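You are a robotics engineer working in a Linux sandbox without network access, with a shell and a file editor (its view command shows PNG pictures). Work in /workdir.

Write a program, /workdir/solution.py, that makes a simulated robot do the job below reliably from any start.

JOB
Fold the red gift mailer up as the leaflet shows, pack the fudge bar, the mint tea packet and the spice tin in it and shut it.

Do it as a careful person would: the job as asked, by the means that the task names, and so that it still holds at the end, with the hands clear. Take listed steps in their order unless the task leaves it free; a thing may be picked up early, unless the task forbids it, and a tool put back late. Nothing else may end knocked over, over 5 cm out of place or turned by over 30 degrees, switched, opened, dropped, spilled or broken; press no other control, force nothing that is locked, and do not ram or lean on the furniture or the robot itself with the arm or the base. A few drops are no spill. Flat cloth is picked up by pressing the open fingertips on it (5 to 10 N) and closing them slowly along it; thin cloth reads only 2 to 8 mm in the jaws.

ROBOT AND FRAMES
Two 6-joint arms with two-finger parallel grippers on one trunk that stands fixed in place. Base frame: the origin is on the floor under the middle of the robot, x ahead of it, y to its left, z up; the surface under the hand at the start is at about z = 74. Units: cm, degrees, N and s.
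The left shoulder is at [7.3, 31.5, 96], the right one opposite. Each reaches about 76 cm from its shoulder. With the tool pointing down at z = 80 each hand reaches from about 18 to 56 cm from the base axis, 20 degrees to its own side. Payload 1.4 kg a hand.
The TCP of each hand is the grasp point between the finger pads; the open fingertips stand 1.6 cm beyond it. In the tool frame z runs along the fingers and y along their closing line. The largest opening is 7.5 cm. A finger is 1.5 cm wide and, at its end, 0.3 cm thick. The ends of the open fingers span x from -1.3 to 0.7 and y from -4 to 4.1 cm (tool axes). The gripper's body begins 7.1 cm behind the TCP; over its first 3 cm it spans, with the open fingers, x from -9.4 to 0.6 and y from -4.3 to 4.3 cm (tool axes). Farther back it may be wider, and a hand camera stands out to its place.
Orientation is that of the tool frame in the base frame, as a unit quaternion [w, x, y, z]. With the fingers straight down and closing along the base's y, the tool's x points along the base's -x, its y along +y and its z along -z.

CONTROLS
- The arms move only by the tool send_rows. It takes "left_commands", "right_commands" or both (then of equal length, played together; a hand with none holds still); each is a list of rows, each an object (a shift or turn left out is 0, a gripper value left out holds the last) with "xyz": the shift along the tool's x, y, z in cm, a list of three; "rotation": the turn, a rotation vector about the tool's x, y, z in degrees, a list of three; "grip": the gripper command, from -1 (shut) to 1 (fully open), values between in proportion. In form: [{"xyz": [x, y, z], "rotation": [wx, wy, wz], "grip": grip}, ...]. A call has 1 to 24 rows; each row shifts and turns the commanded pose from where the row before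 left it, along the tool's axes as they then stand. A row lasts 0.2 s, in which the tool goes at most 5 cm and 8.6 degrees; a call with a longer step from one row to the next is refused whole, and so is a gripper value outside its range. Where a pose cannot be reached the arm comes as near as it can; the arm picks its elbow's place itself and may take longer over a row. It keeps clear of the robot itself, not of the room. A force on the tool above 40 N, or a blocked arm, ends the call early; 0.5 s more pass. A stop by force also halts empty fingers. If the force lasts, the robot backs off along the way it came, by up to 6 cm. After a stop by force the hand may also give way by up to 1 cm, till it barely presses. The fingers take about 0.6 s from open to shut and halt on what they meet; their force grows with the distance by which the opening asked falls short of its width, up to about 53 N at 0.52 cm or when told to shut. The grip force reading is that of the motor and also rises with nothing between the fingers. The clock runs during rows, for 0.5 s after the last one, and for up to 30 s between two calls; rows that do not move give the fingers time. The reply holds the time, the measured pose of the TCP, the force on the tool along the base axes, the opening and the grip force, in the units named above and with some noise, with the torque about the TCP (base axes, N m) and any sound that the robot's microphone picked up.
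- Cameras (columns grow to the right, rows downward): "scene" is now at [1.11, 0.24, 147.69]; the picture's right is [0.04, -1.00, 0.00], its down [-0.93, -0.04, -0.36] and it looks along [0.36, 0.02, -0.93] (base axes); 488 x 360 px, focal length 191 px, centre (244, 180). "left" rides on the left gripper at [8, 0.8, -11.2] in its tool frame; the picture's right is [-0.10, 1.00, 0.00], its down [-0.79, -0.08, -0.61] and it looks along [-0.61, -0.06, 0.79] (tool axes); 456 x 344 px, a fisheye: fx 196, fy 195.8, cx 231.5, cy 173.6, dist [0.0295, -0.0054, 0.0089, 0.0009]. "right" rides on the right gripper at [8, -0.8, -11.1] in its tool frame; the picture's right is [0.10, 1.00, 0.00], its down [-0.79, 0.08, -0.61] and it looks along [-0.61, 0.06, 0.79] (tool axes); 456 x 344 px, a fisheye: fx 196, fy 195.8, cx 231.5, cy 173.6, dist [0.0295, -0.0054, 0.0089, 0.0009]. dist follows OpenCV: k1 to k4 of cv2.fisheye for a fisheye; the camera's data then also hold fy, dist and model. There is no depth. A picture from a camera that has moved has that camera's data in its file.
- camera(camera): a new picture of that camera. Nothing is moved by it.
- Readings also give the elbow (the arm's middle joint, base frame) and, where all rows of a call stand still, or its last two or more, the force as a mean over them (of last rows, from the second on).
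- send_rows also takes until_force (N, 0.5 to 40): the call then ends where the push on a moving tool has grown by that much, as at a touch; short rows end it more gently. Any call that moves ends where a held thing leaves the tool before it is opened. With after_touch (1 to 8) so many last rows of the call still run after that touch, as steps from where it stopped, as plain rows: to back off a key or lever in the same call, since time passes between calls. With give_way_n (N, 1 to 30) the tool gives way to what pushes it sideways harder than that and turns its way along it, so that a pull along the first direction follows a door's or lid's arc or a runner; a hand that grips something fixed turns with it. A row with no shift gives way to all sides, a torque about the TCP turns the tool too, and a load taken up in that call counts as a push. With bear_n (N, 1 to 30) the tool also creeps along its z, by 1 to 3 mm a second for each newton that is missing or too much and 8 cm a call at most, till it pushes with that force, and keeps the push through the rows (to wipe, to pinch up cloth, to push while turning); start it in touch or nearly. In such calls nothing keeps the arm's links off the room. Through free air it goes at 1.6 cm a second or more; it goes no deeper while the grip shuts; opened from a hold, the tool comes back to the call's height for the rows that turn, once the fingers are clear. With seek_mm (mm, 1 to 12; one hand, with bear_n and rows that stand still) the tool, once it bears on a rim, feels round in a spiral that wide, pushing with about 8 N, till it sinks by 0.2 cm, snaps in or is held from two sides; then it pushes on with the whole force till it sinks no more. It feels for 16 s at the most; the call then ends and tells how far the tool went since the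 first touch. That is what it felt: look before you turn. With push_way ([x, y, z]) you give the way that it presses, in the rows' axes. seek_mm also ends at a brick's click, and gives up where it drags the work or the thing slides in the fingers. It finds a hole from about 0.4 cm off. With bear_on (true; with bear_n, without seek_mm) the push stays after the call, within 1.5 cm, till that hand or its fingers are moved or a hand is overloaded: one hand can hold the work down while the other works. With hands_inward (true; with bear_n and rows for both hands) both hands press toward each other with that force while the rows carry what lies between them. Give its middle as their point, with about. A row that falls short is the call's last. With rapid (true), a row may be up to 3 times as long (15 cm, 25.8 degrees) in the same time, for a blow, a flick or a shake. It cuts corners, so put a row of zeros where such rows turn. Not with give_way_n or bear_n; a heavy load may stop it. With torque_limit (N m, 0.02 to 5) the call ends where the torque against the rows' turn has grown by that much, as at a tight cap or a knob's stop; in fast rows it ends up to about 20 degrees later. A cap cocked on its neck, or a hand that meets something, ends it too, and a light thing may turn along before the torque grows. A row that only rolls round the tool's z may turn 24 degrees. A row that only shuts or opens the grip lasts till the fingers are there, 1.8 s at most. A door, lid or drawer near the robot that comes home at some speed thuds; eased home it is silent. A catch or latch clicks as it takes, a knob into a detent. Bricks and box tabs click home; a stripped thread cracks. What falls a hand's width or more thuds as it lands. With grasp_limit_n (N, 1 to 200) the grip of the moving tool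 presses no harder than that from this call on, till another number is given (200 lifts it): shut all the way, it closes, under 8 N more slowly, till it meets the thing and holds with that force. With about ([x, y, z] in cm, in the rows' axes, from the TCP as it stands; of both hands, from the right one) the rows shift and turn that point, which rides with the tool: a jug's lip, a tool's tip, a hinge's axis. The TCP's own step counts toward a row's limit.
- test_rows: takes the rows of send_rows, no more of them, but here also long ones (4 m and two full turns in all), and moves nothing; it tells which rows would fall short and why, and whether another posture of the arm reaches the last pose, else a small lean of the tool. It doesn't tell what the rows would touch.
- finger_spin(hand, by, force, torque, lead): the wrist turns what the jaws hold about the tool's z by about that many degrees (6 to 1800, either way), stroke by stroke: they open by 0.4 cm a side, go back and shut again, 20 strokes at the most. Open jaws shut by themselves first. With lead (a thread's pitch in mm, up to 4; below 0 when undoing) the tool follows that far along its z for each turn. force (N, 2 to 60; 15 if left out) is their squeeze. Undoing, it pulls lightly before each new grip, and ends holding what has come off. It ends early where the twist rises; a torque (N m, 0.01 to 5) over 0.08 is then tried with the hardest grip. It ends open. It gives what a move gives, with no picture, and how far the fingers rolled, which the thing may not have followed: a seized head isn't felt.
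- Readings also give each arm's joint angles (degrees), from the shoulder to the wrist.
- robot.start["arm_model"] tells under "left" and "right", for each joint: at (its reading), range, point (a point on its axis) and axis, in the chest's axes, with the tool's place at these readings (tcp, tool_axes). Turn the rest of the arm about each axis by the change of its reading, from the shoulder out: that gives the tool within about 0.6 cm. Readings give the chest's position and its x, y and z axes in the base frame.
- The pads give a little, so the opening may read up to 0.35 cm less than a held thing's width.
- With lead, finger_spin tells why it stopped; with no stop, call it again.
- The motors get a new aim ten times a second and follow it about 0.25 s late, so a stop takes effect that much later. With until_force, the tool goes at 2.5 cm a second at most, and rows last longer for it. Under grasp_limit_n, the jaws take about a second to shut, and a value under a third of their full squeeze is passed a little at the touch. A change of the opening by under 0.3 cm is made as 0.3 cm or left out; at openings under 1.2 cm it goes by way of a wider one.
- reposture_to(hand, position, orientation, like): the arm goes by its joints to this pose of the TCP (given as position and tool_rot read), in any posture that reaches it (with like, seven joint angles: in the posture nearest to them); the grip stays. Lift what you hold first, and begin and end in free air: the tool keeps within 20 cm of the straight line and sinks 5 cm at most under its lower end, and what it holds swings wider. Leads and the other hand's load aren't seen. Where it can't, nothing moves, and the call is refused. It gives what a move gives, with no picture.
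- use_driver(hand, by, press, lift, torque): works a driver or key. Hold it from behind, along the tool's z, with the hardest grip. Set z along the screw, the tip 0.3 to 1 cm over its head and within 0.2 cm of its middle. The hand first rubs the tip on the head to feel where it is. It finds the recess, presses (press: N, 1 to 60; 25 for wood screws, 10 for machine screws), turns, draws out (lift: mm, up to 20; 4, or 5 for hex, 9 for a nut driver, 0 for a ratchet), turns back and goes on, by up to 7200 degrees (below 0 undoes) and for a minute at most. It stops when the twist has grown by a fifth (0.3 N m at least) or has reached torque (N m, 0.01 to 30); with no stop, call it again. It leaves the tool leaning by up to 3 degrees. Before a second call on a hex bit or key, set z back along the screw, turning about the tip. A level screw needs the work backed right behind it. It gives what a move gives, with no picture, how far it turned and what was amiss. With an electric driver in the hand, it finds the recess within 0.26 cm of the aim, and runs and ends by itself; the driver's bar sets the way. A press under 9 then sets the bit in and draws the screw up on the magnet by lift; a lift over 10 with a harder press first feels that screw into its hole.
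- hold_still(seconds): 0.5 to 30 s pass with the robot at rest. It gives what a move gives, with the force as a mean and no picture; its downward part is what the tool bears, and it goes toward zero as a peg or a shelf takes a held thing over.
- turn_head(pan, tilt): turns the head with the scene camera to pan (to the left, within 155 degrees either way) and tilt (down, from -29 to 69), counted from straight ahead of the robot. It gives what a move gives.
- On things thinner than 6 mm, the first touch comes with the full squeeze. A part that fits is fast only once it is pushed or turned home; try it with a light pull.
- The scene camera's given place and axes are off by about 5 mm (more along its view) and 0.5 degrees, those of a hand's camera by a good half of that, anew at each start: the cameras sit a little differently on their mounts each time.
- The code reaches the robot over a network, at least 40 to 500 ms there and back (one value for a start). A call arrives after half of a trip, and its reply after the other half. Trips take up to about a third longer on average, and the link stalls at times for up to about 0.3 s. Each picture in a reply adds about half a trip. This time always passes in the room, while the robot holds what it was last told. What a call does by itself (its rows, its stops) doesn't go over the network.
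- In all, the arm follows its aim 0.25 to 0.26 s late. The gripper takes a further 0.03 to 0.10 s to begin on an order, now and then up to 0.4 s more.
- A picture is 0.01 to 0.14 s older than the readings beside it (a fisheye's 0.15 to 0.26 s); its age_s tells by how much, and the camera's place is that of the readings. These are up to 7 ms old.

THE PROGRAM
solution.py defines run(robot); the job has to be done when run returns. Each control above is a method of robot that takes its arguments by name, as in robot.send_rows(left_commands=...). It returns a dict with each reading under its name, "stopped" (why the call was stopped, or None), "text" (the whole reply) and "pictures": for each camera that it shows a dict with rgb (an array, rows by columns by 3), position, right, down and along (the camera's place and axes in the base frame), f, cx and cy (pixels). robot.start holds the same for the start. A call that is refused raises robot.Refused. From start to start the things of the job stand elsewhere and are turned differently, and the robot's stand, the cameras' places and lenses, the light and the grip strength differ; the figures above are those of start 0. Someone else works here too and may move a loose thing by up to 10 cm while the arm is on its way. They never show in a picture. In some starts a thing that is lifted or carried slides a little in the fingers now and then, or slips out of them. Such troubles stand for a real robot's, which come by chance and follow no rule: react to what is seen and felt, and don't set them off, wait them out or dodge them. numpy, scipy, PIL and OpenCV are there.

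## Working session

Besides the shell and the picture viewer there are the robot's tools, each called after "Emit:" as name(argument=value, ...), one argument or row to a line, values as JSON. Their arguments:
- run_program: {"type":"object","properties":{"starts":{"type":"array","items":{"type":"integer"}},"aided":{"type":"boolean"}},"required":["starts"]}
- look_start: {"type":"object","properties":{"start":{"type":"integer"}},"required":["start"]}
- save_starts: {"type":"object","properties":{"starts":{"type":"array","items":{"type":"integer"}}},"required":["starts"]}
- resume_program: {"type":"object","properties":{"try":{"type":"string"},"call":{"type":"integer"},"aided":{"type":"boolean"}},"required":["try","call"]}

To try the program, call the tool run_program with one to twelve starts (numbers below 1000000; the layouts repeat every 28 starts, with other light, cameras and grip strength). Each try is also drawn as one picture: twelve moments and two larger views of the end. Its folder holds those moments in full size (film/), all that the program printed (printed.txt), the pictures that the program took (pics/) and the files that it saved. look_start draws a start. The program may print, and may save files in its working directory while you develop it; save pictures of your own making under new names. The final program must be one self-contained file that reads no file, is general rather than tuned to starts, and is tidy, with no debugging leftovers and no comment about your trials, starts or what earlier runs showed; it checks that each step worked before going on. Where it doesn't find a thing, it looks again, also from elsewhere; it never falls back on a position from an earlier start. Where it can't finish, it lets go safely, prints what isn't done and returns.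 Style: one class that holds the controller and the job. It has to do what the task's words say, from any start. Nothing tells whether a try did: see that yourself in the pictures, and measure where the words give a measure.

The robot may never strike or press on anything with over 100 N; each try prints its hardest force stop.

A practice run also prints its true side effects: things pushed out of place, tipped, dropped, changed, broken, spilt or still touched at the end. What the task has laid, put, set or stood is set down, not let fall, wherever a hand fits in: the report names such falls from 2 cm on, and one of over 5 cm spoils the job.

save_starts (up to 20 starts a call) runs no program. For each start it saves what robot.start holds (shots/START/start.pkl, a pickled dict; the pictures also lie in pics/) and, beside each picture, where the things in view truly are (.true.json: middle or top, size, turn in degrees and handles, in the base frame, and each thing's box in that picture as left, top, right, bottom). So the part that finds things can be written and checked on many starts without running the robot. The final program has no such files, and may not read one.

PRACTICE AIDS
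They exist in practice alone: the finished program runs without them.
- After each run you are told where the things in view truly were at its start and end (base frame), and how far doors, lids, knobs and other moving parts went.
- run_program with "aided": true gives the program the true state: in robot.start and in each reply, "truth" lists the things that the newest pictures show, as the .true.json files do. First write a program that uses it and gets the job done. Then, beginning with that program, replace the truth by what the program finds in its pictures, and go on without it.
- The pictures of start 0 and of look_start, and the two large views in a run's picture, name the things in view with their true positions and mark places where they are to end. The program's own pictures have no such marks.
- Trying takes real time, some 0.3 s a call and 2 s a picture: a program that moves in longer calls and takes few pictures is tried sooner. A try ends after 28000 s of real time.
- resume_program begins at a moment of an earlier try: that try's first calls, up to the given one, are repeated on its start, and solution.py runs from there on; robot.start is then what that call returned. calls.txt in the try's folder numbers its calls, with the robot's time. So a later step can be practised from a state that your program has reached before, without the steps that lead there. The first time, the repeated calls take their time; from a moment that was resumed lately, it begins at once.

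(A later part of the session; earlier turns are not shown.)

```bash
cd /workdir; ls; wc -l src/*.py dev/*.py; cat src/00_head.py src/10_arm.py
```

```text
dev
geo.py
last.sh
pics
res.sh
runs
shots
solution.py
src
start0
v
   158 src/00_head.py
   180 src/10_arm.py
   305 src/20_see.py
    79 src/30_start.py
   263 src/40_fold.py
    91 src/60_shut.py
    45 dev/bot0.py
    98 dev/bot1.py
    11 dev/brief.py
    55 dev/c1.py
     6 dev/c2.py
    39 dev/c3.py
    41 dev/c4.py
    57 dev/clr.py
    17 dev/d1.py
    12 dev/d2.py
    90 dev/dbg.py
    44 dev/dry.py
    15 dev/exp.py
    24 dev/f1.py
    15 dev/h1.py
    15 dev/h2.py
    38 dev/kin.py
    10 dev/mont.py
    12 dev/ov.py
    16 dev/r1.py
  1076 dev/sol.py
     7 dev/t1.py
    13 dev/t2.py
    24 dev/t3.py
    16 dev/tr.py
    22 dev/vis0.py
  2894 total
"""Folds the red gift mailer, packs the three treats in it and shuts it.

Lengths are in cm, forces in N and angles in degrees (joints in radians). The mailer's frame has its
origin under the middle of the base, x to the right and y toward the lid. Moves are written for the
right hand and mirrored for the left one.
"""
import re

import cv2
import numpy as np
from scipy.ndimage import gaussian_filter1d, map_coordinates
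from scipy.spatial.transform import Rotation

HANDS = ('left', 'right')
SIDE = {'left': -1, 'right': 1}
OTHER = {'left': 'right', 'right': 'left'}
TABLE = 74.0
CARD = 0.3
UP = np.array([0., 0., 1.])

# The six moving joints: servo stiffness (N cm / rad), friction band, sag, backlash and give under load.
JOINTS = [0, 1, 3, 4, 5, 6]
STIFFNESS = np.array([8000, 8000, 8000, 1050, 1050, 1050.])
FRICTION = np.radians([0.32, 0.46, 0.36, 0.45, 0.62, 0.5])
LOAD_FRICTION = 0.13
SAG = np.radians([0, -0.1, -0.25, 0.1, 0, 0])
BACKLASH = np.radians([0.16, 0.06, 0.03, 0.04, 0.08, 0.05])
GIVE = np.radians([0.05, 0.04, 0.08, 0.5, 0.5, 0.5]) / 100
TIP = np.array([-0.05, 0, 1.6])
NOSE = np.array([0.4, 0, 1.5])
NEAR_PAD = np.array([0.2, 3.75, 1.55])
FAR_PAD = np.array([0.6, -3.75, 1.55])
WEDGE = np.array([0.4, 1.9, 1.5])

# Panels: name -> (parent, a point of the crease, its axis, outline on the flat blank).
def _mirrored(points):
    return [(-x, y) for x, y in reversed(points)]


def _whole(half):
    return half + _mirrored(half)


PANELS = {
    'base': (None, None, None, _whole([(9.33, -5.65), (9.33, 5.65)])),
    'front': ('base', (0, -5.65), (-1, 0), _whole([(.4, -12.03), (.87, -12.45), (1, -12.95), (9, -12.95), (9, -5.65)])),
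    'back': ('base', (0, 5.65), (1, 0), _whole([(9, 5.65), (9, 12.95)])),
    'lid': ('back', (0, 12.95), (1, 0), _whole([(8.19, 12.95), (8.19, 23.91)])),
    'flap': ('lid', (0, 23.91), (1, 0), _whole([(7.48, 23.91), (7.48, 28.4), (7.27, 29.3), (6.8, 29.95), (6.15, 30.42),
                                               (5.3, 30.58)])),
}
_EAR = [(9, 5.85), (13.7, 5.85), (14.05, 6.2), (14.05, 11.08), (11.6, 12.52), (9, 12.7)]
for _hand, _s in SIDE.items():
    for _name, _parent, _x, _outline in (
            ('front ear', 'front', 9, [(x, -y) for x, y in reversed(_EAR)]),
            ('back ear', 'back', 9, _EAR),
            ('wing', 'lid', 8.19, [(8.19, 13.15), (10, 13.63), (11.75, 14.88), (13.3, 16.55), (14.34, 17.95),
                                   (14.34, 21.18), (8.19, 23.38)]),
            ('outer', 'base', 9.33, [(9.33, -5.76), (16.63, -5.76), (16.63, 5.76), (9.33, 5.76)]),
            ('top', _hand + ' outer', 16.63, [(16.63, -5.35), (17.31, -5.33), (17.31, 5.33), (16.63, 5.35)]),
            ('inner', _hand + ' top', 17.31, [(17.31, -5.33), (24.2, -5.05), (24.2, 5.05), (17.31, 5.33)])):
        PANELS[f'{_hand} {_name}'] = (_parent, (_s * _x, 0), (0, -_s), _outline if _s > 0 else _mirrored(_outline))
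NAMES = list(PANELS)

# Edges of an open finger that its own camera sees against the table (tool frame, the finger at +y).
FINGER_EDGES = [[(0.7, 4.01, 1.2), (0.7, 4.4, -1.0)], [(0.7, 4.76, -2.0), (0.7, 5.89, -4.7)],
                [(-0.2, 3.75, 1.56), (-0.7, 3.75, 1.31)], [(-1.37, 3.75, 0.6), (-3.17, 3.75, -2.2)]]

# Layout of the estimate: mailer pose, crease angles, and the errors of the arms and the cameras.
POSE = slice(0, 6)
CREASE = {name: 5 + i for i, name in enumerate(NAMES) if i}
OFFSET = {'left': slice(22, 28), 'right': slice(28, 34)}
MOUNT = {'left': slice(34, 40), 'right': slice(40, 46), 'scene': slice(46, 52)}
LENS = {'left': 52, 'right': 53, 'scene': 54}
SIZE = 55


class Trouble(Exception):
    """A step can't go on as planned."""


def unit(v):
    v = np.asarray(v, float)
    return v / (np.linalg.norm(v, axis=-1, keepdims=True) + 1e-12)


def cross(a, b):
    return np.stack([a[..., 1] * b[..., 2] - a[..., 2] * b[..., 1], a[..., 2] * b[..., 0] - a[..., 0] * b[..., 2],
                     a[..., 0] * b[..., 1] - a[..., 1] * b[..., 0]], -1)


def turn(v):
    """Rotation matrix of a rotation vector in radians."""
    return cv2.Rodrigues(np.asarray(v, float))[0]


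def turn_of(matrix):
    return Rotation.from_matrix(matrix).as_rotvec()


def about(axis, degrees):
    return turn(np.radians(degrees) * np.asarray(axis, float))


def heading(degrees):
    return np.array([np.cos(np.radians(degrees)), np.sin(np.radians(degrees)), 0.])


def aim(camera, out=0., back=0.):
    """Fingers down with the camera toward an azimuth, then the wrist leaned toward +x (out) and +y (back)."""
    x = heading(camera)
    return about((-1, 0, 0), back) @ about((0, 1, 0), out) @ np.column_stack([x, cross(-UP, x), -UP])


def bent(panel, point, **angles):
    """Place and axes of a point of the flat blank's right half, with creases folded by some degrees."""
    name = panel if panel in PANELS else 'right ' + panel.replace('_', ' ')
    point, axes = np.asarray(point, float), np.eye(3)
    while name != 'base':
        parent, pivot, axis, _ = PANELS[name]
        rot = about([*axis, 0], angles.get(name.replace('right ', '').replace(' ', '_'), 0))
        pivot = np.array([*pivot, CARD / 2])
        point, axes, name = pivot + rot @ (point - pivot), rot @ axes, parent
    return point, axes


def sample(image, pixels):
    return map_coordinates(image, [pixels[..., 1], pixels[..., 0]], order=1, mode='nearest')


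class MailerJob:
    def __init__(self, robot):
        self.robot = robot
        self.reading = robot.start
        chest = np.array(robot.start['chest position'], float)
        self.arms = {}
        for hand in HANDS:
            model = robot.start['arm_model'][hand]
            self.arms[hand] = dict(
                at=np.radians(model['at'])[JOINTS], limits=np.radians(model['range'])[JOINTS],
                points=np.array(model['point'])[JOINTS] + chest, axes=unit(np.array(model['axis'])[JOINTS]),
                tcp=np.array(model['tcp']) + chest, tool=Rotation.from_matrix(np.array(model['tool_axes']).T).as_matrix())
        self.x = np.zeros(SIZE)
        spread = np.zeros(SIZE)
        spread[:22] = 1e-3
        for hand in HANDS:
            spread[OFFSET[hand]] = np.radians([.6, .5, .5, 2, 2, 2])
            spread[MOUNT[hand]] = [.3] * 3 + [.007] * 3
        spread[MOUNT['scene']] = [.6] * 3 + [.01] * 3
        spread[list(LENS.values())] = .005
        self.cov = np.diag(spread ** 2)
        self.drift = {hand: np.zeros(6) for hand in HANDS}
        self.last_way = {hand: np.zeros(6) for hand in HANDS}
        self.commanded, self.goal, self.force, self.pinned = {}, {}, {}, {}
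        for hand in HANDS:
            self.settle(hand)
        self.build_model()

    # ---------------------------------------------------------------- arms

    def chain(self, hand, q):
        """Tool position and axes, and the joints' points and axes, at joint angles q."""
        arm = self.arms[hand]
        rot, shift, points, axes = np.eye(3), np.zeros(3), np.empty((6, 3)), np.empty((6, 3))
        for i in range(6):
            points[i], axes[i] = rot @ arm['points'][i] + shift, rot @ arm['axes'][i]
            rot = rot @ turn(arm['axes'][i] * (q[i] - arm['at'][i]))
            shift = points[i] - rot @ arm['points'][i]
        return rot @ arm['tcp'] + shift, rot @ arm['tool'], points, axes

    def solve(self, hand, position, rot, q):
        """Joint angles near q for a tool pose, and how far they miss it."""
        limits = self.arms[hand]['limits']
        for _ in range(40):
            p, r, points, axes = self.chain(hand, q)
            miss = np.r_[position - p, 20 * turn_of(rot @ r.T)]
            if np.abs(miss).max() < 3e-3:
                break
            jac = np.hstack([cross(axes, p - points), 20 * axes])
            step = np.linalg.solve(jac @ jac.T + .5 * np.eye(6), jac @ miss)
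            q = np.clip(q + step * min(1, .4 / np.abs(step).max()), limits[:, 0] + .01, limits[:, 1] - .01)
        return q, np.abs(miss).max()

    def read_pose(self, hand):
        w, x, y, z = self.reading[hand + '_tool_rot']
        return np.array(self.reading[hand + '_position'], float), Rotation.from_quat([x, y, z, w]).as_matrix()

    def read_joints(self, hand):
        return self.solve(hand, *self.read_pose(hand), np.radians(self.reading[hand + '_joint angles'])[JOINTS])[0]

    def weight(self, hand, q):
        """The torque of the arm's own weight on its joints."""
        p, rot, points, axes = self.chain(hand, q)
        masses = [(points[1:3].mean(0), 14, 1), (points[2:4].mean(0), 10, 2), (points[3:5].mean(0), 4, 3),
                  (p + rot @ [-3, 0, -12], 10, 5)]
        return sum((np.arange(6) <= last) * cross(axes, at - points)[:, 2] * -weight for at, weight, last in masses)

    def bend(self, hand, q):
        """What backlash and the arm's own weight add to the joint angles that the motors read."""
        return GIVE * (self.weight(hand, q) - [0, 780, 440, 37, 0, 0]) - BACKLASH * self.last_way[hand]

    def joint_error(self, hand, q):
        return self.x[OFFSET[hand]] + self.drift[hand] + self.bend(hand, q)

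    def joints(self, hand):
        q = self.read_joints(hand)
        return q + self.joint_error(hand, q)

    def point(self, hand, offset=TIP):
        """Where a point of the tool truly is."""
        p, rot = self.chain(hand, self.joints(hand))[:2]
        return p + rot @ offset

    def settle(self, hand):
        """Takes the place where the hand is as the start of its next move."""
        self.commanded[hand] = self.read_pose(hand)
        self.goal[hand] = self.joints(hand)
        self.force[hand] = np.zeros(3)

    def route(self, hand, stops, offset=TIP, pace=2.5, grip=None):
        """Rows (joints, grip, force, offset) that lead a tool point straight through stops in the base frame.

        A stop may give: at (the point's place), rot, grip, push (force on the surroundings), pace (cm a row), rows,
        and pad (a new offset on a finger pad, which the jaws then open or close to).
        """
        q, force, rows = self.goal[hand], self.force[hand], []
        p, rot = self.chain(hand, q)[:2]
        p = p + rot @ offset
        for stop in stops:
            p1, rot1, offset1 = np.asarray(stop.get('at', p), float), stop.get('rot', rot), stop.get('pad', offset)
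            force1, swing = np.asarray(stop.get('push', (0, 0, 0)), float), turn_of(rot.T @ rot1)
            length = max(np.linalg.norm(p1 - p) / stop.get('pace', pace), np.degrees(np.linalg.norm(swing)) / 5,
                         abs(offset1[1] - offset[1]) / .3)
            count = max(stop.get('rows', 1), int(np.ceil(length + np.linalg.norm(force1 - force) / 5 - .05)))
            for t in np.arange(1, count + 1) / count:
                r, point = rot @ turn(swing * t), offset + (offset1 - offset) * t
                q, miss = self.solve(hand, p + (p1 - p) * t - r @ point, r, q)
                if miss > .5:
                    raise Trouble(f'the {hand} hand cannot reach {np.round(p1).tolist()}')
                jaws = min(abs(point[1]) / 1.875 - 1, 1) if 'pad' in stop else stop.get('grip', grip)
                rows.append((q, jaws, force + (force1 - force) * t, point))
            p, rot, force, offset = p1, rot1, force1, offset1
        return rows

    def command(self, hand, q, force, offset):
        """The pose to ask for, so that the arm stands at q and exerts a force despite its errors and softness."""
        self.last_way[hand] = np.clip(self.last_way[hand] + (q - self.goal[hand]) / np.radians(.15), -1, 1)
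        self.goal[hand], self.force[hand] = q, force
        p, rot, points, axes = self.chain(hand, q)
        torque = cross(axes, p + rot @ offset - points) @ force
        friction = FRICTION + LOAD_FRICTION * np.abs(self.weight(hand, q) - torque) / STIFFNESS
        q = q - self.joint_error(hand, q) + SAG + friction * self.last_way[hand] + torque * (1 / STIFFNESS + GIVE)
        limits = self.arms[hand]['limits']
        return self.chain(hand, np.clip(q, limits[:, 0] + .01, limits[:, 1] - .01))[:2]

    def play(self, routes, **options):
        """Runs routes of one or both hands in step."""
        targets = []
        for i in range(max(len(rows) for rows in routes.values())):
            rows = {hand: rows[min(i, len(rows) - 1)] for hand, rows in routes.items()}
            targets.append({hand: (*self.command(hand, q, force, offset), grip) for hand, (q, grip, force, offset) in rows.items()})
        self.send(targets, **options)

    def send(self, targets, carrying=False, **options):
        """Commands poses and grips in turn. Card that slips from between the fingers doesn't end the move."""
        while targets:
            commands, reached = {hand + '_commands': [] for hand in targets[0]}, [0]
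            while len(reached) <= 24 and reached[-1] < len(targets):
                target = targets[reached[-1]]
                steps = {hand: (self.commanded[hand][1].T @ (p - self.commanded[hand][0]), turn_of(self.commanded[hand][1].T @ rot))
                         for hand, (p, rot, _) in target.items()}
                parts = 1 + int(max(max(np.linalg.norm(shift) / 4.9, np.degrees(np.linalg.norm(swing)) / 8.4)
                                    for shift, swing in steps.values()))
                for hand, (shift, swing) in steps.items():
                    row = {'xyz': (shift / parts).tolist(), 'rotation': np.degrees(swing / parts).tolist()}
                    if target[hand][2] is not None:
                        row['grip'] = float(target[hand][2])
                    commands[hand + '_commands'].append(row)
                    p, rot = self.commanded[hand]
                    self.commanded[hand] = p + rot @ shift / parts, rot @ turn(swing / parts)
                reached.append(reached[-1] + (parts == 1))
            self.reading = self.robot.send_rows(**commands, **options)
            stopped = self.reading['stopped'] or next((f'{key}: {self.reading[key]}' for key in self.reading if 'out of reach' in key), '')
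            row = re.search(r'row (\d+)', stopped)
            if 'left the tool' in stopped and not carrying:
                self.commanded.update({hand: self.read_pose(hand) for hand in targets[0]})
                targets = targets[min(reached[min(int(row[1]), len(reached) - 1) if row else -1], len(targets) - 1):]
            elif stopped:
                for hand in targets[0]:
                    self.settle(hand)
                raise Trouble(stopped)
            else:
                targets = targets[reached[-1]:]

    def move(self, hand, *stops, offset=TIP, pace=2.5, grip=None, **options):
        """Moves one hand. If the other one pins the mailer, it takes up most of the sideways push."""
        routes, other = {hand: self.route(hand, stops, offset, pace, grip)}, OTHER[hand]
        if other in self.pinned:
            press, point = self.pinned[other]
            routes[other] = [(self.goal[other], None, press - np.clip(.7 * row[2], -4, 4) * [1, 1, 0], point)
                             for row in routes[hand]]
        self.play(routes, **options)

    def set_grip(self, hand, grip, **options):
        self.send([{hand: (*self.commanded[hand], grip)}], **options)

    def posture(self, hand, at, rot, offset=TIP):
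        """Joint angles for a tool pose with the elbow up, or None."""
        p = np.asarray(at, float) - rot @ offset
        wrist = p + rot @ [-4.4, 0, -17] - self.arms[hand]['points'][0]
        for roll in (0, 1.3, -1.3):
            q, miss = self.solve(hand, p, rot, np.array([np.arctan2(wrist[1], wrist[0]), .5, 1.4, .9, 1.57, roll]))
            if miss < .05 and q[2] > .55:
                return q
        return None

    def swing(self, hand, goals, grip=None):
        """Rows that take the arm by its joints through postures, in free air."""
        q, rows = self.goal[hand], []
        for goal in goals:
            poses = [self.chain(hand, q + (goal - q) * t)[:2] for t in np.linspace(0, 1, 6)]
            length = max(max(np.linalg.norm(b[0] - a[0]) / 3.8, np.degrees(np.linalg.norm(turn_of(a[1].T @ b[1]))) / 7)
                         for a, b in zip(poses, poses[1:]))
            count = int(5 * length) + 1
            rows += [(q + (goal - q) * t, grip, np.zeros(3), TIP) for t in np.arange(1, count + 1) / count]
            q = goal
        return rows

    def hand_hulls(self, width):
        """Corner points of the convex parts of a hand in its tool frame."""
        w = width / 2
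        finger = np.array([(.8, 0, 1.6), (-.9, 0, 1.6), (.8, .35, 1.6), (-.9, .35, 1.6), (1, .9, -1.3), (-3.4, .9, -1.3),
                           (1.2, 2.4, -5), (1.2, 2.4, -7.2), (1.2, 0, -7.2), (-9.4, 0, -7.2), (-9.4, 2.4, -7.2)]) + [0, w, 0]
        blocks = [((-9.4, 1.2), (-4.3, 4.3), (-10.1, -6.4)), ((-7.6, -1.2), (-3.2, 3.2), (-22, -10)),
                  ((-1.2, 10.3), (-2.4, 2.4), (-15, -10.5))]
        return [finger, finger * [1, -1, 1]] + [np.array([(x, y, z) for x in xs for y in ys for z in zs], float)
                                                for xs, ys, zs in blocks]
```

```bash
cd /workdir; cat src/20_see.py src/30_start.py
```

```text
    # ---------------------------------------------------------------- the mailer's model

    def build_model(self):
        """Samples the panels' edges, and draws a map that tells the panel at each place of the flat blank."""
        self.panel_map = np.full((1000, 1100), -1, np.int16)
        points, normals, panels = [], [], []
        self.moved_by = np.zeros((len(NAMES), len(NAMES)), bool)
        for i, (name, (parent, _, _, outline)) in enumerate(PANELS.items()):
            outline = np.array(outline, float)
            cv2.fillPoly(self.panel_map, [np.round((outline + [27.5, 16]) * 320 - 8).astype(np.int32)], i, shift=4)
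            if parent:
                self.moved_by[i] = self.moved_by[NAMES.index(parent)]
                self.moved_by[i, i] = True
            for a, b in zip(outline, np.roll(outline, -1, 0)):
                count = int(np.linalg.norm(b - a) / .7)
                along = unit(b - a)
                for t in (np.arange(count) + 1) / (count + 1):
                    points.append([*(a + (b - a) * t), CARD / 2])
                    normals.append([along[1], -along[0], 0])
                    panels.append(i)
        self.edge_points, self.edge_normals, self.edge_panels = np.array(points), np.array(normals), np.array(panels)

    def frame(self, x=None):
        """Origin and axes of the mailer."""
        x = self.x if x is None else x
        return x[:3] + TABLE * UP, turn([x[3], x[4], 0]) @ turn(x[5] * UP)

    def angle(self, name):
        return np.degrees(self.x[CREASE[name]])

    def unfold(self, x):
        """For each panel the map from the flat blank to the base frame, and the twist of its crease."""
        shift, rot = self.frame(x)
        rots, shifts, twists = [rot], [shift], [np.zeros(6)]
        for name in NAMES[1:]:
            parent, pivot, axis, _ = PANELS[name]
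            i, pivot, axis = NAMES.index(parent), np.array([*pivot, CARD / 2]), np.array([*axis, 0.])
            at, way = rots[i] @ pivot + shifts[i], rots[i] @ axis
            rots.append(rots[i] @ turn(axis * x[CREASE[name]]))
            shifts.append(at - rots[-1] @ pivot)
            twists.append(np.r_[way, cross(at, way)])
        return np.array(rots), np.array(shifts), np.array(twists)

    def cast(self, rots, shifts, origin, rays):
        """The nearest panel (-1 for none) that each ray meets, and its distance."""
        starts = np.einsum('kij,ki->kj', rots, origin - shifts)[:, None]
        ways = rays @ rots
        depth = (CARD / 2 - starts[..., 2]) / np.where(np.abs(ways[..., 2]) < 1e-6, 1e-6, ways[..., 2])
        cells = np.clip((starts[..., :2] + depth[..., None] * ways[..., :2] + [27.5, 16]) * 20, 0, [1099, 999]).astype(int)
        hit = (self.panel_map[cells[..., 1], cells[..., 0]] == np.arange(len(NAMES))[:, None]) & (depth > 0)
        depth = np.where(hit, depth, np.inf)
        return np.where(hit.any(0), depth.argmin(0), -1), depth.min(0)

    # ---------------------------------------------------------------- cameras

    def shoot(self, camera):
        """Takes a picture and keeps with it what the fitting needs."""
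        view = dict(self.robot.camera(camera=camera)['pictures'][camera], name=camera)
        view['at'] = np.array(view['position'], float)
        view['axes'] = Rotation.from_matrix(np.column_stack([view['right'], view['down'], view['along']])).as_matrix()
        view['error'] = np.zeros(7)
        view['arms'] = {hand: (self.joints(hand), self.reading[hand + '_gripper_width']) for hand in HANDS}
        if camera in HANDS:
            view['q'] = self.read_joints(camera)
            view['bend'] = self.bend(camera, view['q'])
            p, rot = self.chain(camera, view['q'])[:2]
            view['at'], view['axes'] = (view['at'] - p) @ rot, rot.T @ view['axes']
        return self.develop(view)

    def develop(self, view):
        rgb = cv2.GaussianBlur(view['rgb'].astype(np.float32), (0, 0), .7)
        view['light'] = np.log(rgb.sum(2) + 20)
        view['red'] = rgb[..., 0] - 1.25 * rgb[..., 1]
        view['redness'] = (rgb[..., 0] - rgb[..., 1]) / (rgb[..., 0] + rgb[..., 1] + 10)
        view['clear'] = self.clear_of_robot(view)
        return view

    def place_camera(self, view, x=None):
        """A view's camera pose, the pose of what carries it, and the twists of its mount and of the view's own error."""
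        x = self.x if x is None else x
        name = view['name']
        if name in HANDS:
            p, rot, points, axes = self.chain(name, view['q'] + view['bend'] + x[OFFSET[name]] + view['error'][:6])
        else:
            p, rot = np.zeros(3), np.eye(3)
        mount = x[MOUNT[name]] + (0 if name in HANDS else view['error'][:6])
        at, look = p + rot @ (view['at'] + mount[:3]), rot @ turn(mount[3:]) @ view['axes']
        mount_twists = np.block([[np.zeros((3, 3)), rot.T], [rot.T, cross(at, rot.T)]])
        return at, look, (p, rot), mount_twists, np.hstack([axes, cross(points, axes)]) if name in HANDS else mount_twists

    def project(self, view, local, x=None):
        """Pixels of points given in a camera's own axes."""
        scale = 1 + (self.x if x is None else x)[LENS[view['name']]]
        if view.get('model') == 'fisheye':
            radius = np.hypot(local[..., 0], local[..., 1]) + 1e-9
            theta = np.minimum(np.arctan2(radius, local[..., 2]), 1.5)
            scale = scale * theta * np.polyval([*view['dist'][::-1], 1], theta ** 2) / radius
        else:
            scale = scale / np.maximum(local[..., 2], 1)
        return local[..., :2] * scale[..., None] * [view['f'], view.get('fy', view['f'])] + [view['cx'], view['cy']]

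    def pixels(self, view, points):
        at, look = self.place_camera(view)[:2]
        return self.project(view, (points - at) @ look)

    def clear_of_robot(self, view):
        """Mask of the pixels that neither the arms nor the fisheye's rim hide."""
        height, width = view['rgb'].shape[:2]
        mask = np.zeros((height, width), np.uint8)
        mask[4:-4, 4:-4] = 1
        if view['name'] in HANDS:
            mask &= cv2.circle(np.zeros_like(mask), (width // 2, height // 2), width // 2 - 10, 1, -1)
        at, look = self.place_camera(view)[:2]
        for hand, (q, opening) in view['arms'].items():
            p, rot, points, _ = self.chain(hand, q)
            own = hand == view['name']
            if own:
                p, rot = self.place_camera(view)[2]
            for hull in self.hand_hulls(opening)[:4 if own else 5]:
                local = (p + hull @ rot.T - at) @ look
                local = np.concatenate([local + (local[:, None] - local) * t for t in (0, .25, .5)]).reshape(-1, 3)
                local = local[unit(local)[:, 2] > .15]
                if len(local) > 2:
                    corners = cv2.convexHull(np.round(self.project(view, local)).astype(np.int32))
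                    cv2.fillConvexPoly(mask, corners, 0)
                    cv2.polylines(mask, [corners], True, 0, 7)
            for a, b in [] if own else zip(points[1:5], points[2:6]):
                for local in (np.linspace(a, b, 10) - at) @ look:
                    if unit(local)[2] > .2:
                        radius = view['f'] * 4.8 / max(np.linalg.norm(local), 6)
                        cv2.circle(mask, tuple(int(v) for v in self.project(view, local)), int(radius), 0, -1)
        return mask

    # ---------------------------------------------------------------- fitting the model to pictures

    def visible_edges(self, view, x, rots, shifts):
        """The model's edge points that a view should show: place, panel, pixel, outward normal and kind."""
        at, look = self.place_camera(view, x)[:2]
        rot, panels = rots[self.edge_panels], self.edge_panels
        middle = np.einsum('nij,nj->ni', rot, self.edge_points) + shifts[panels]
        outward, face = np.einsum('nij,nj->ni', rot, self.edge_normals), rot[:, :, 2]
        distance = np.linalg.norm(middle - at, axis=1)
        ray = (middle - at) / distance[:, None]
        slant = (ray * face).sum(1)
        points = middle - face * np.sign(slant)[:, None] * CARD / 2
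        across = unit(cross(ray, cross(face, outward)))
        across *= np.sign((across * outward).sum(1))[:, None]
        pixel = self.project(view, (points - at) @ look, x)
        along = unit(self.project(view, (points + .05 * cross(face, outward) - at) @ look, x) - pixel)
        normal = along[:, ::-1] * [1, -1]
        normal *= np.sign(((self.project(view, (points + .05 * across - at) @ look, x) - pixel) * normal).sum(1))[:, None]
        margin = across * (2.5 / view['f'])
        inside, _ = self.cast(rots, shifts, at, ray - margin)
        outside, behind = self.cast(rots, shifts, at, ray + margin)
        beyond, _ = self.cast(rots, shifts, at, ray + 2 * margin)
        contrast = np.abs((face * rots[outside, :, 2]).sum(1)) < .8
        silhouette = (outside < 0) & (beyond < 0)
        overlap = (outside >= 0) & (outside != panels) & ((behind > distance + 2) | contrast & (behind > distance - 1))
        keep = (inside == panels) & (np.abs(slant) > .12) & (silhouette | overlap) & (((points - at) @ look)[:, 2] > 1)
        for reach in (-3, 3):
            keep &= sample(view['clear'], pixel + reach * normal) > 0
        return points[keep], panels[keep], pixel[keep], normal[keep], silhouette[keep]

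    def edge_strength(self, view, pixel, normal, silhouette, steps):
        """How much each place along the normals looks like the edge: red to not red, or a step of light."""
        places = pixel[:, None] + steps[:, None] * normal[:, None]
        red, light = sample(view['red'], places), sample(view['light'], places)
        inner = sample(view['red'], places - 2.5 * normal[:, None])
        is_red = sample(view['redness'], places - 2.5 * normal[:, None]) > .3
        stays_red = sample(view['redness'], places + 2.5 * normal[:, None]) > .3
        fall = -gaussian_filter1d(red, 1.2, order=1, mode='nearest') * 6 / np.maximum(inner, 15)
        step = np.abs(gaussian_filter1d(light, 1.2, order=1, mode='nearest')) * 30
        strength = np.where(silhouette[:, None], fall * ~stays_red, np.minimum(step, .6 + .1 * step) * stays_red)
        return strength * is_red * (sample(view['clear'], places) > 0)

    def best_step(self, strength, steps, reach):
        """Offset of the likeliest edge along each normal, and its strength."""
        peaks = (strength[:, 1:-1] >= strength[:, :-2]) & (strength[:, 1:-1] >= strength[:, 2:])
        best = (peaks * strength[:, 1:-1] * np.exp(-.5 * (steps[1:-1] / reach) ** 2)).argmax(1) + 1
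        before, peak, after = (strength[np.arange(len(best)), best + k] for k in (-1, 0, 1))
        between = np.clip(.5 * (after - before) / np.maximum(2 * peak - before - after, 1e-6), -.5, .5)
        return steps[best] + .5 * between, peak

    def finger_edges(self, view, x, steps, reach):
        """Matches the open fingers' outlines, which tell how the camera sits on the hand."""
        at, look, (p, rot) = self.place_camera(view, x)[:3]
        points, normals = [], []
        for side in (1, -1):
            for i, (a, b) in enumerate(np.array(FINGER_EDGES) * [1, side, 1]):
                line = p + np.linspace(a, b, 2 + int(np.linalg.norm(b - a) / .5)) @ rot.T
                pixel = self.project(view, (line - at) @ look, x)
                normal = unit(np.gradient(pixel, axis=0))[:, ::-1] * [1, -1]
                points.append(line)
                normals.append(normal * np.sign(normal[:, :1]) * side * (1 if i < 2 else -1))
        points, normal = np.vstack(points), np.vstack(normals)
        places = self.project(view, (points - at) @ look, x)[:, None] + steps[:, None] * normal[:, None]
        rise = gaussian_filter1d(sample(view['rgb'][..., 0].astype(np.float32), places), 1.6, order=1, mode='nearest') / 15
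        found, strength = self.best_step(rise, steps, reach)
        return points, normal, found, np.clip(2 * strength - .6, 0, 1)

    def wrenches(self, view, x, points, normal):
        """How far each edge moves along its normal in the picture, for a twist of its point and for the lens."""
        at, look = self.place_camera(view, x)[:2]
        local = (points - at) @ look
        pixel = self.project(view, local, x)
        pull = np.stack([((self.project(view, local + .01 * row, x) - pixel) * normal).sum(1) for row in look], 1) * 100
        return np.hstack([cross(points, pull), pull]), ((pixel - [view['cx'], view['cy']]) * normal).sum(1)

    def fit(self, views, reaches=(6, 4, 3, 2, 1.5, 1.5), start=None, fingers=False):
        """Fits the estimate to the edges in some views. Gives the state, its covariance and the edges' agreement."""
        x = (self.x if start is None else start).copy()
        size = SIZE + 7 * len(views)
        prior = np.zeros((size, size))
        prior[:SIZE, :SIZE] = np.linalg.inv(self.cov)
        for i, view in enumerate(views):
            spread = np.radians([.12, .12, .15, .25, .25, .3]) if view['name'] in HANDS else [.03] * 3 + [.0005] * 3
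            own = np.arange(7) + SIZE + 7 * i
            prior[own, own] = np.r_[spread, .3] ** -2.
            view['error'] = np.zeros(7)
        for reach in reaches:
            steps = np.arange(-2 * reach - 1, 2 * reach + 1.1, .5)
            rots, shifts, twists = self.unfold(x)
            pose_twists = np.block([[np.zeros((3, 3)), np.eye(3)], [np.eye(3), cross(shifts[0], np.eye(3))]])
            normal_matrix = prior.copy()
            gradient = -prior @ np.concatenate([x - self.x] + [view['error'] for view in views])
            seen, matched = np.zeros(len(NAMES)), np.zeros(len(NAMES))
            for i, view in enumerate(views):
                name, own = view['name'], SIZE + 7 * i
                mount_twists, own_twists = self.place_camera(view, x)[3:]
                points, panels, pixel, normal, silhouette = self.visible_edges(view, x, rots, shifts)
                found, strength = self.best_step(self.edge_strength(view, pixel, normal, silhouette, steps), steps, reach)
                miss = found - view['error'][6] * silhouette
                trust = np.clip(3 * strength - .6, 0, 1) * np.where(silhouette, 1, .3)
                wrench, zoom = self.wrenches(view, x, points, normal)
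                jac = np.zeros((len(points), size))
                jac[:, POSE] = wrench @ pose_twists.T
                jac[:, 6:22] = (wrench @ twists.T * self.moved_by[panels])[:, 1:]
                jac[:, MOUNT[name]] = -wrench @ mount_twists.T
                jac[:, own:own + 6] = -wrench @ own_twists.T
                jac[:, own + 6], jac[:, LENS[name]] = silhouette, zoom
                if name in HANDS:
                    jac[:, OFFSET[name]] = jac[:, own:own + 6]
                np.add.at(seen, panels, np.where(silhouette, 1, .3))
                np.add.at(matched, panels, trust * (np.abs(miss) < 1.5))
                if fingers and name in HANDS:
                    points, normal, finger_miss, finger_trust = self.finger_edges(view, x, steps, reach)
                    wrench, zoom = self.wrenches(view, x, points, normal)
                    more = np.zeros((len(points), size))
                    more[:, MOUNT[name]], more[:, LENS[name]] = -wrench @ mount_twists.T, zoom
                    jac, miss, trust = np.vstack([jac, more]), np.r_[miss, finger_miss], np.r_[trust, finger_trust]
                weight = trust / (1 + (miss / (.6 * reach)) ** 2) ** 2 / max(1, .6 * reach) ** 2
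                normal_matrix += (jac.T * weight) @ jac
                gradient += jac.T @ (weight * miss)
            step = np.linalg.solve(normal_matrix, gradient)
            x += step[:SIZE]
            for i, view in enumerate(views):
                view['error'] = view['error'] + step[SIZE + 7 * i:SIZE + 7 * i + 7]
        return dict(x=x, cov=np.linalg.inv(normal_matrix)[:SIZE, :SIZE], seen=seen, matched=matched,
                    share=matched.sum() / (seen.sum() + 1), errors=[view['error'] for view in views])

    def accept(self, views, result):
        self.x, self.cov = result['x'], result['cov']
        for view, error in zip(views, result['errors']):
            view['error'] = error
            if view['name'] in HANDS:
                self.drift[view['name']] = error[:6]

    def doubt(self, shift=0., creases=None):
        """Widens the estimate: the mailer's place by some cm, and creases by some degrees."""
        self.cov[POSE, POSE] += np.diag(np.square([shift, shift, 0, 0, 0, shift / 12]))
        for name, spread in (creases or {}).items():
            self.cov[CREASE[name], CREASE[name]] += np.radians(spread) ** 2

    def expect(self, spread, **angles):
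        """Sets creases to the angles that a move should have left them at."""
        for name, angle in angles.items():
            self.x[CREASE[name]] = np.radians(angle)
        self.doubt(creases=dict.fromkeys(angles, spread))

    def table_grid(self, cell, height=CARD):
        xs, ys = np.meshgrid(np.arange(5, 95, cell), np.arange(-70, 70, cell))
        return np.stack([xs, ys, np.full_like(xs, TABLE + height)], -1)

    def search(self, view, turns):
        """Slides and turns the mailer's silhouette over the scene picture; gives the state that covers the red best."""
        cell, x = .7, self.x.copy()
        grid = self.table_grid(cell)
        pixel = self.pixels(view, grid)
        red = (np.where(sample(view['redness'], pixel) > .3, 1, -1) * sample(view['clear'], pixel)).astype(np.float32)
        red = cv2.copyMakeBorder(red, 48, 48, 48, 48, cv2.BORDER_CONSTANT, value=0)
        at = self.place_camera(view)[0]
        patch = np.stack([*np.meshgrid(np.arange(-48, 49) * cell, np.arange(-48, 49) * cell), np.zeros((97, 97))], -1)
        rays = unit(patch + [x[0], x[1], TABLE + CARD] - at).reshape(-1, 3)
        best = -np.inf, x
        for change in turns:
            trial = x.copy()
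            trial[5] += np.radians(change)
            shape = (self.cast(*self.unfold(trial)[:2], at, rays)[0] >= 0).reshape(97, 97).astype(np.float32)
            scores = cv2.matchTemplate(red, shape, cv2.TM_CCORR)
            row, column = np.unravel_index(scores.argmax(), scores.shape)
            if scores[row, column] > best[0]:
                trial[:2] = grid[row, column, :2]
                best = scores[row, column], trial
        return best[1]

    # ---------------------------------------------------------------- moves in the mailer's frame

    def ground(self):
        """The mailer's frame as it would lie flat on the table."""
        return np.array([*self.x[:2], TABLE]), turn(self.x[5] * UP)

    def placed(self, hand, stop, frame=None):
        """A stop written for the right hand in the mailer's frame, as one for this hand in the base frame."""
        origin, axes = frame or self.ground()
        axes, stop = axes * [SIDE[hand], 1, 1], dict(stop)
        if 'at' in stop:
            stop['at'] = origin + axes @ np.asarray(stop['at'], float)
        if 'rot' in stop:
            stop['rot'] = axes @ stop['rot'] * [1, SIDE[hand], 1]
        if 'push' in stop:
            stop['push'] = axes @ np.asarray(stop['push'], float)
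        if 'pad' in stop:
            stop['pad'] = np.asarray(stop['pad']) * [1, SIDE[hand], 1]
        return stop

    def work(self, hand, *stops, offset=TIP, pace=2.5, grip=None, **options):
        offset = np.asarray(offset) * [1, SIDE[hand], 1]
        self.move(hand, *[self.placed(hand, stop) for stop in stops], offset=offset, pace=pace, grip=grip, **options)

    def local(self, hand, offset=TIP):
        """Where a tool point is in the mailer's frame, mirrored for the left hand."""
        origin, axes = self.ground()
        return (self.point(hand, np.asarray(offset) * [1, SIDE[hand], 1]) - origin) @ axes * [SIDE[hand], 1, 1]

    def travel(self, hand, *stops, offset=TIP, grip=None, frame=None):
        """Takes a hand by its joints through stops in the mailer's frame."""
        goals = []
        for stop in stops:
            stop = self.placed(hand, stop, frame)
            goals.append(self.posture(hand, stop['at'], stop['rot'], np.asarray(offset) * [1, SIDE[hand], 1]))
            if goals[-1] is None:
                raise Trouble(f"the {hand} hand cannot reach {np.round(stop['at']).tolist()}")
        self.play({hand: self.swing(hand, goals, grip)})

    def square(self, x=0., y=0.):
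        """The frame of a mailer that lies at (x, y) with its lid away from the robot."""
        return np.array([x, y, TABLE]), about(UP, -90)

    def park(self, *hands):
        routes = {}
        for hand in hands:
            stop = self.placed(hand, dict(at=(44, 29, 17), rot=aim(-90, 10, -10)), self.square())
            routes[hand] = self.swing(hand, [self.posture(hand, stop['at'], stop['rot'])], 1)
        self.play(routes)

    # ---------------------------------------------------------------- finding the blank

    def find_blank(self):
        self.park(*HANDS)
        self.reading = self.robot.turn_head(pan=0, tilt=60)
        view = self.shoot('scene')
        self.x[:2] = 42, 0
        self.x = self.search(view, range(0, 360, 4))
        self.doubt(3)
        self.accept([view], self.fit([view]))
        return view

    def calibrate(self, scene):
        """Learns the errors of the arms and the cameras from pictures of the flat blank."""
        origin, axes = self.frame()
        middle = origin + axes @ [0, 5, 0]
        frame = self.square(np.clip(middle[0] - 4, 35, 41), np.clip(middle[1], -8, 8))
        views = [scene]
        for hand in HANDS:
            for at, rot in (((8, 6, 10), aim(0, 40, -20)), ((2, 2, 12), aim(0, 15)), ((3, 8, 10), aim(-90, 0, -15)),
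                            ((9, 4, 8), aim(-60, 10, 5)), ((8, 4, 9), aim(-150, 25))):
                self.travel(hand, dict(at=at, rot=rot), frame=frame)
                self.set_grip(hand, None)
                views.append(self.shoot(hand))
            self.park(hand)
        result = self.fit(views, (14, 12, 10, 8, 6, 5, 4, 3, 3, 2, 2, 1.5, 1.5, 1.5), fingers=True)
        self.accept(views, result)
        return views, result
```

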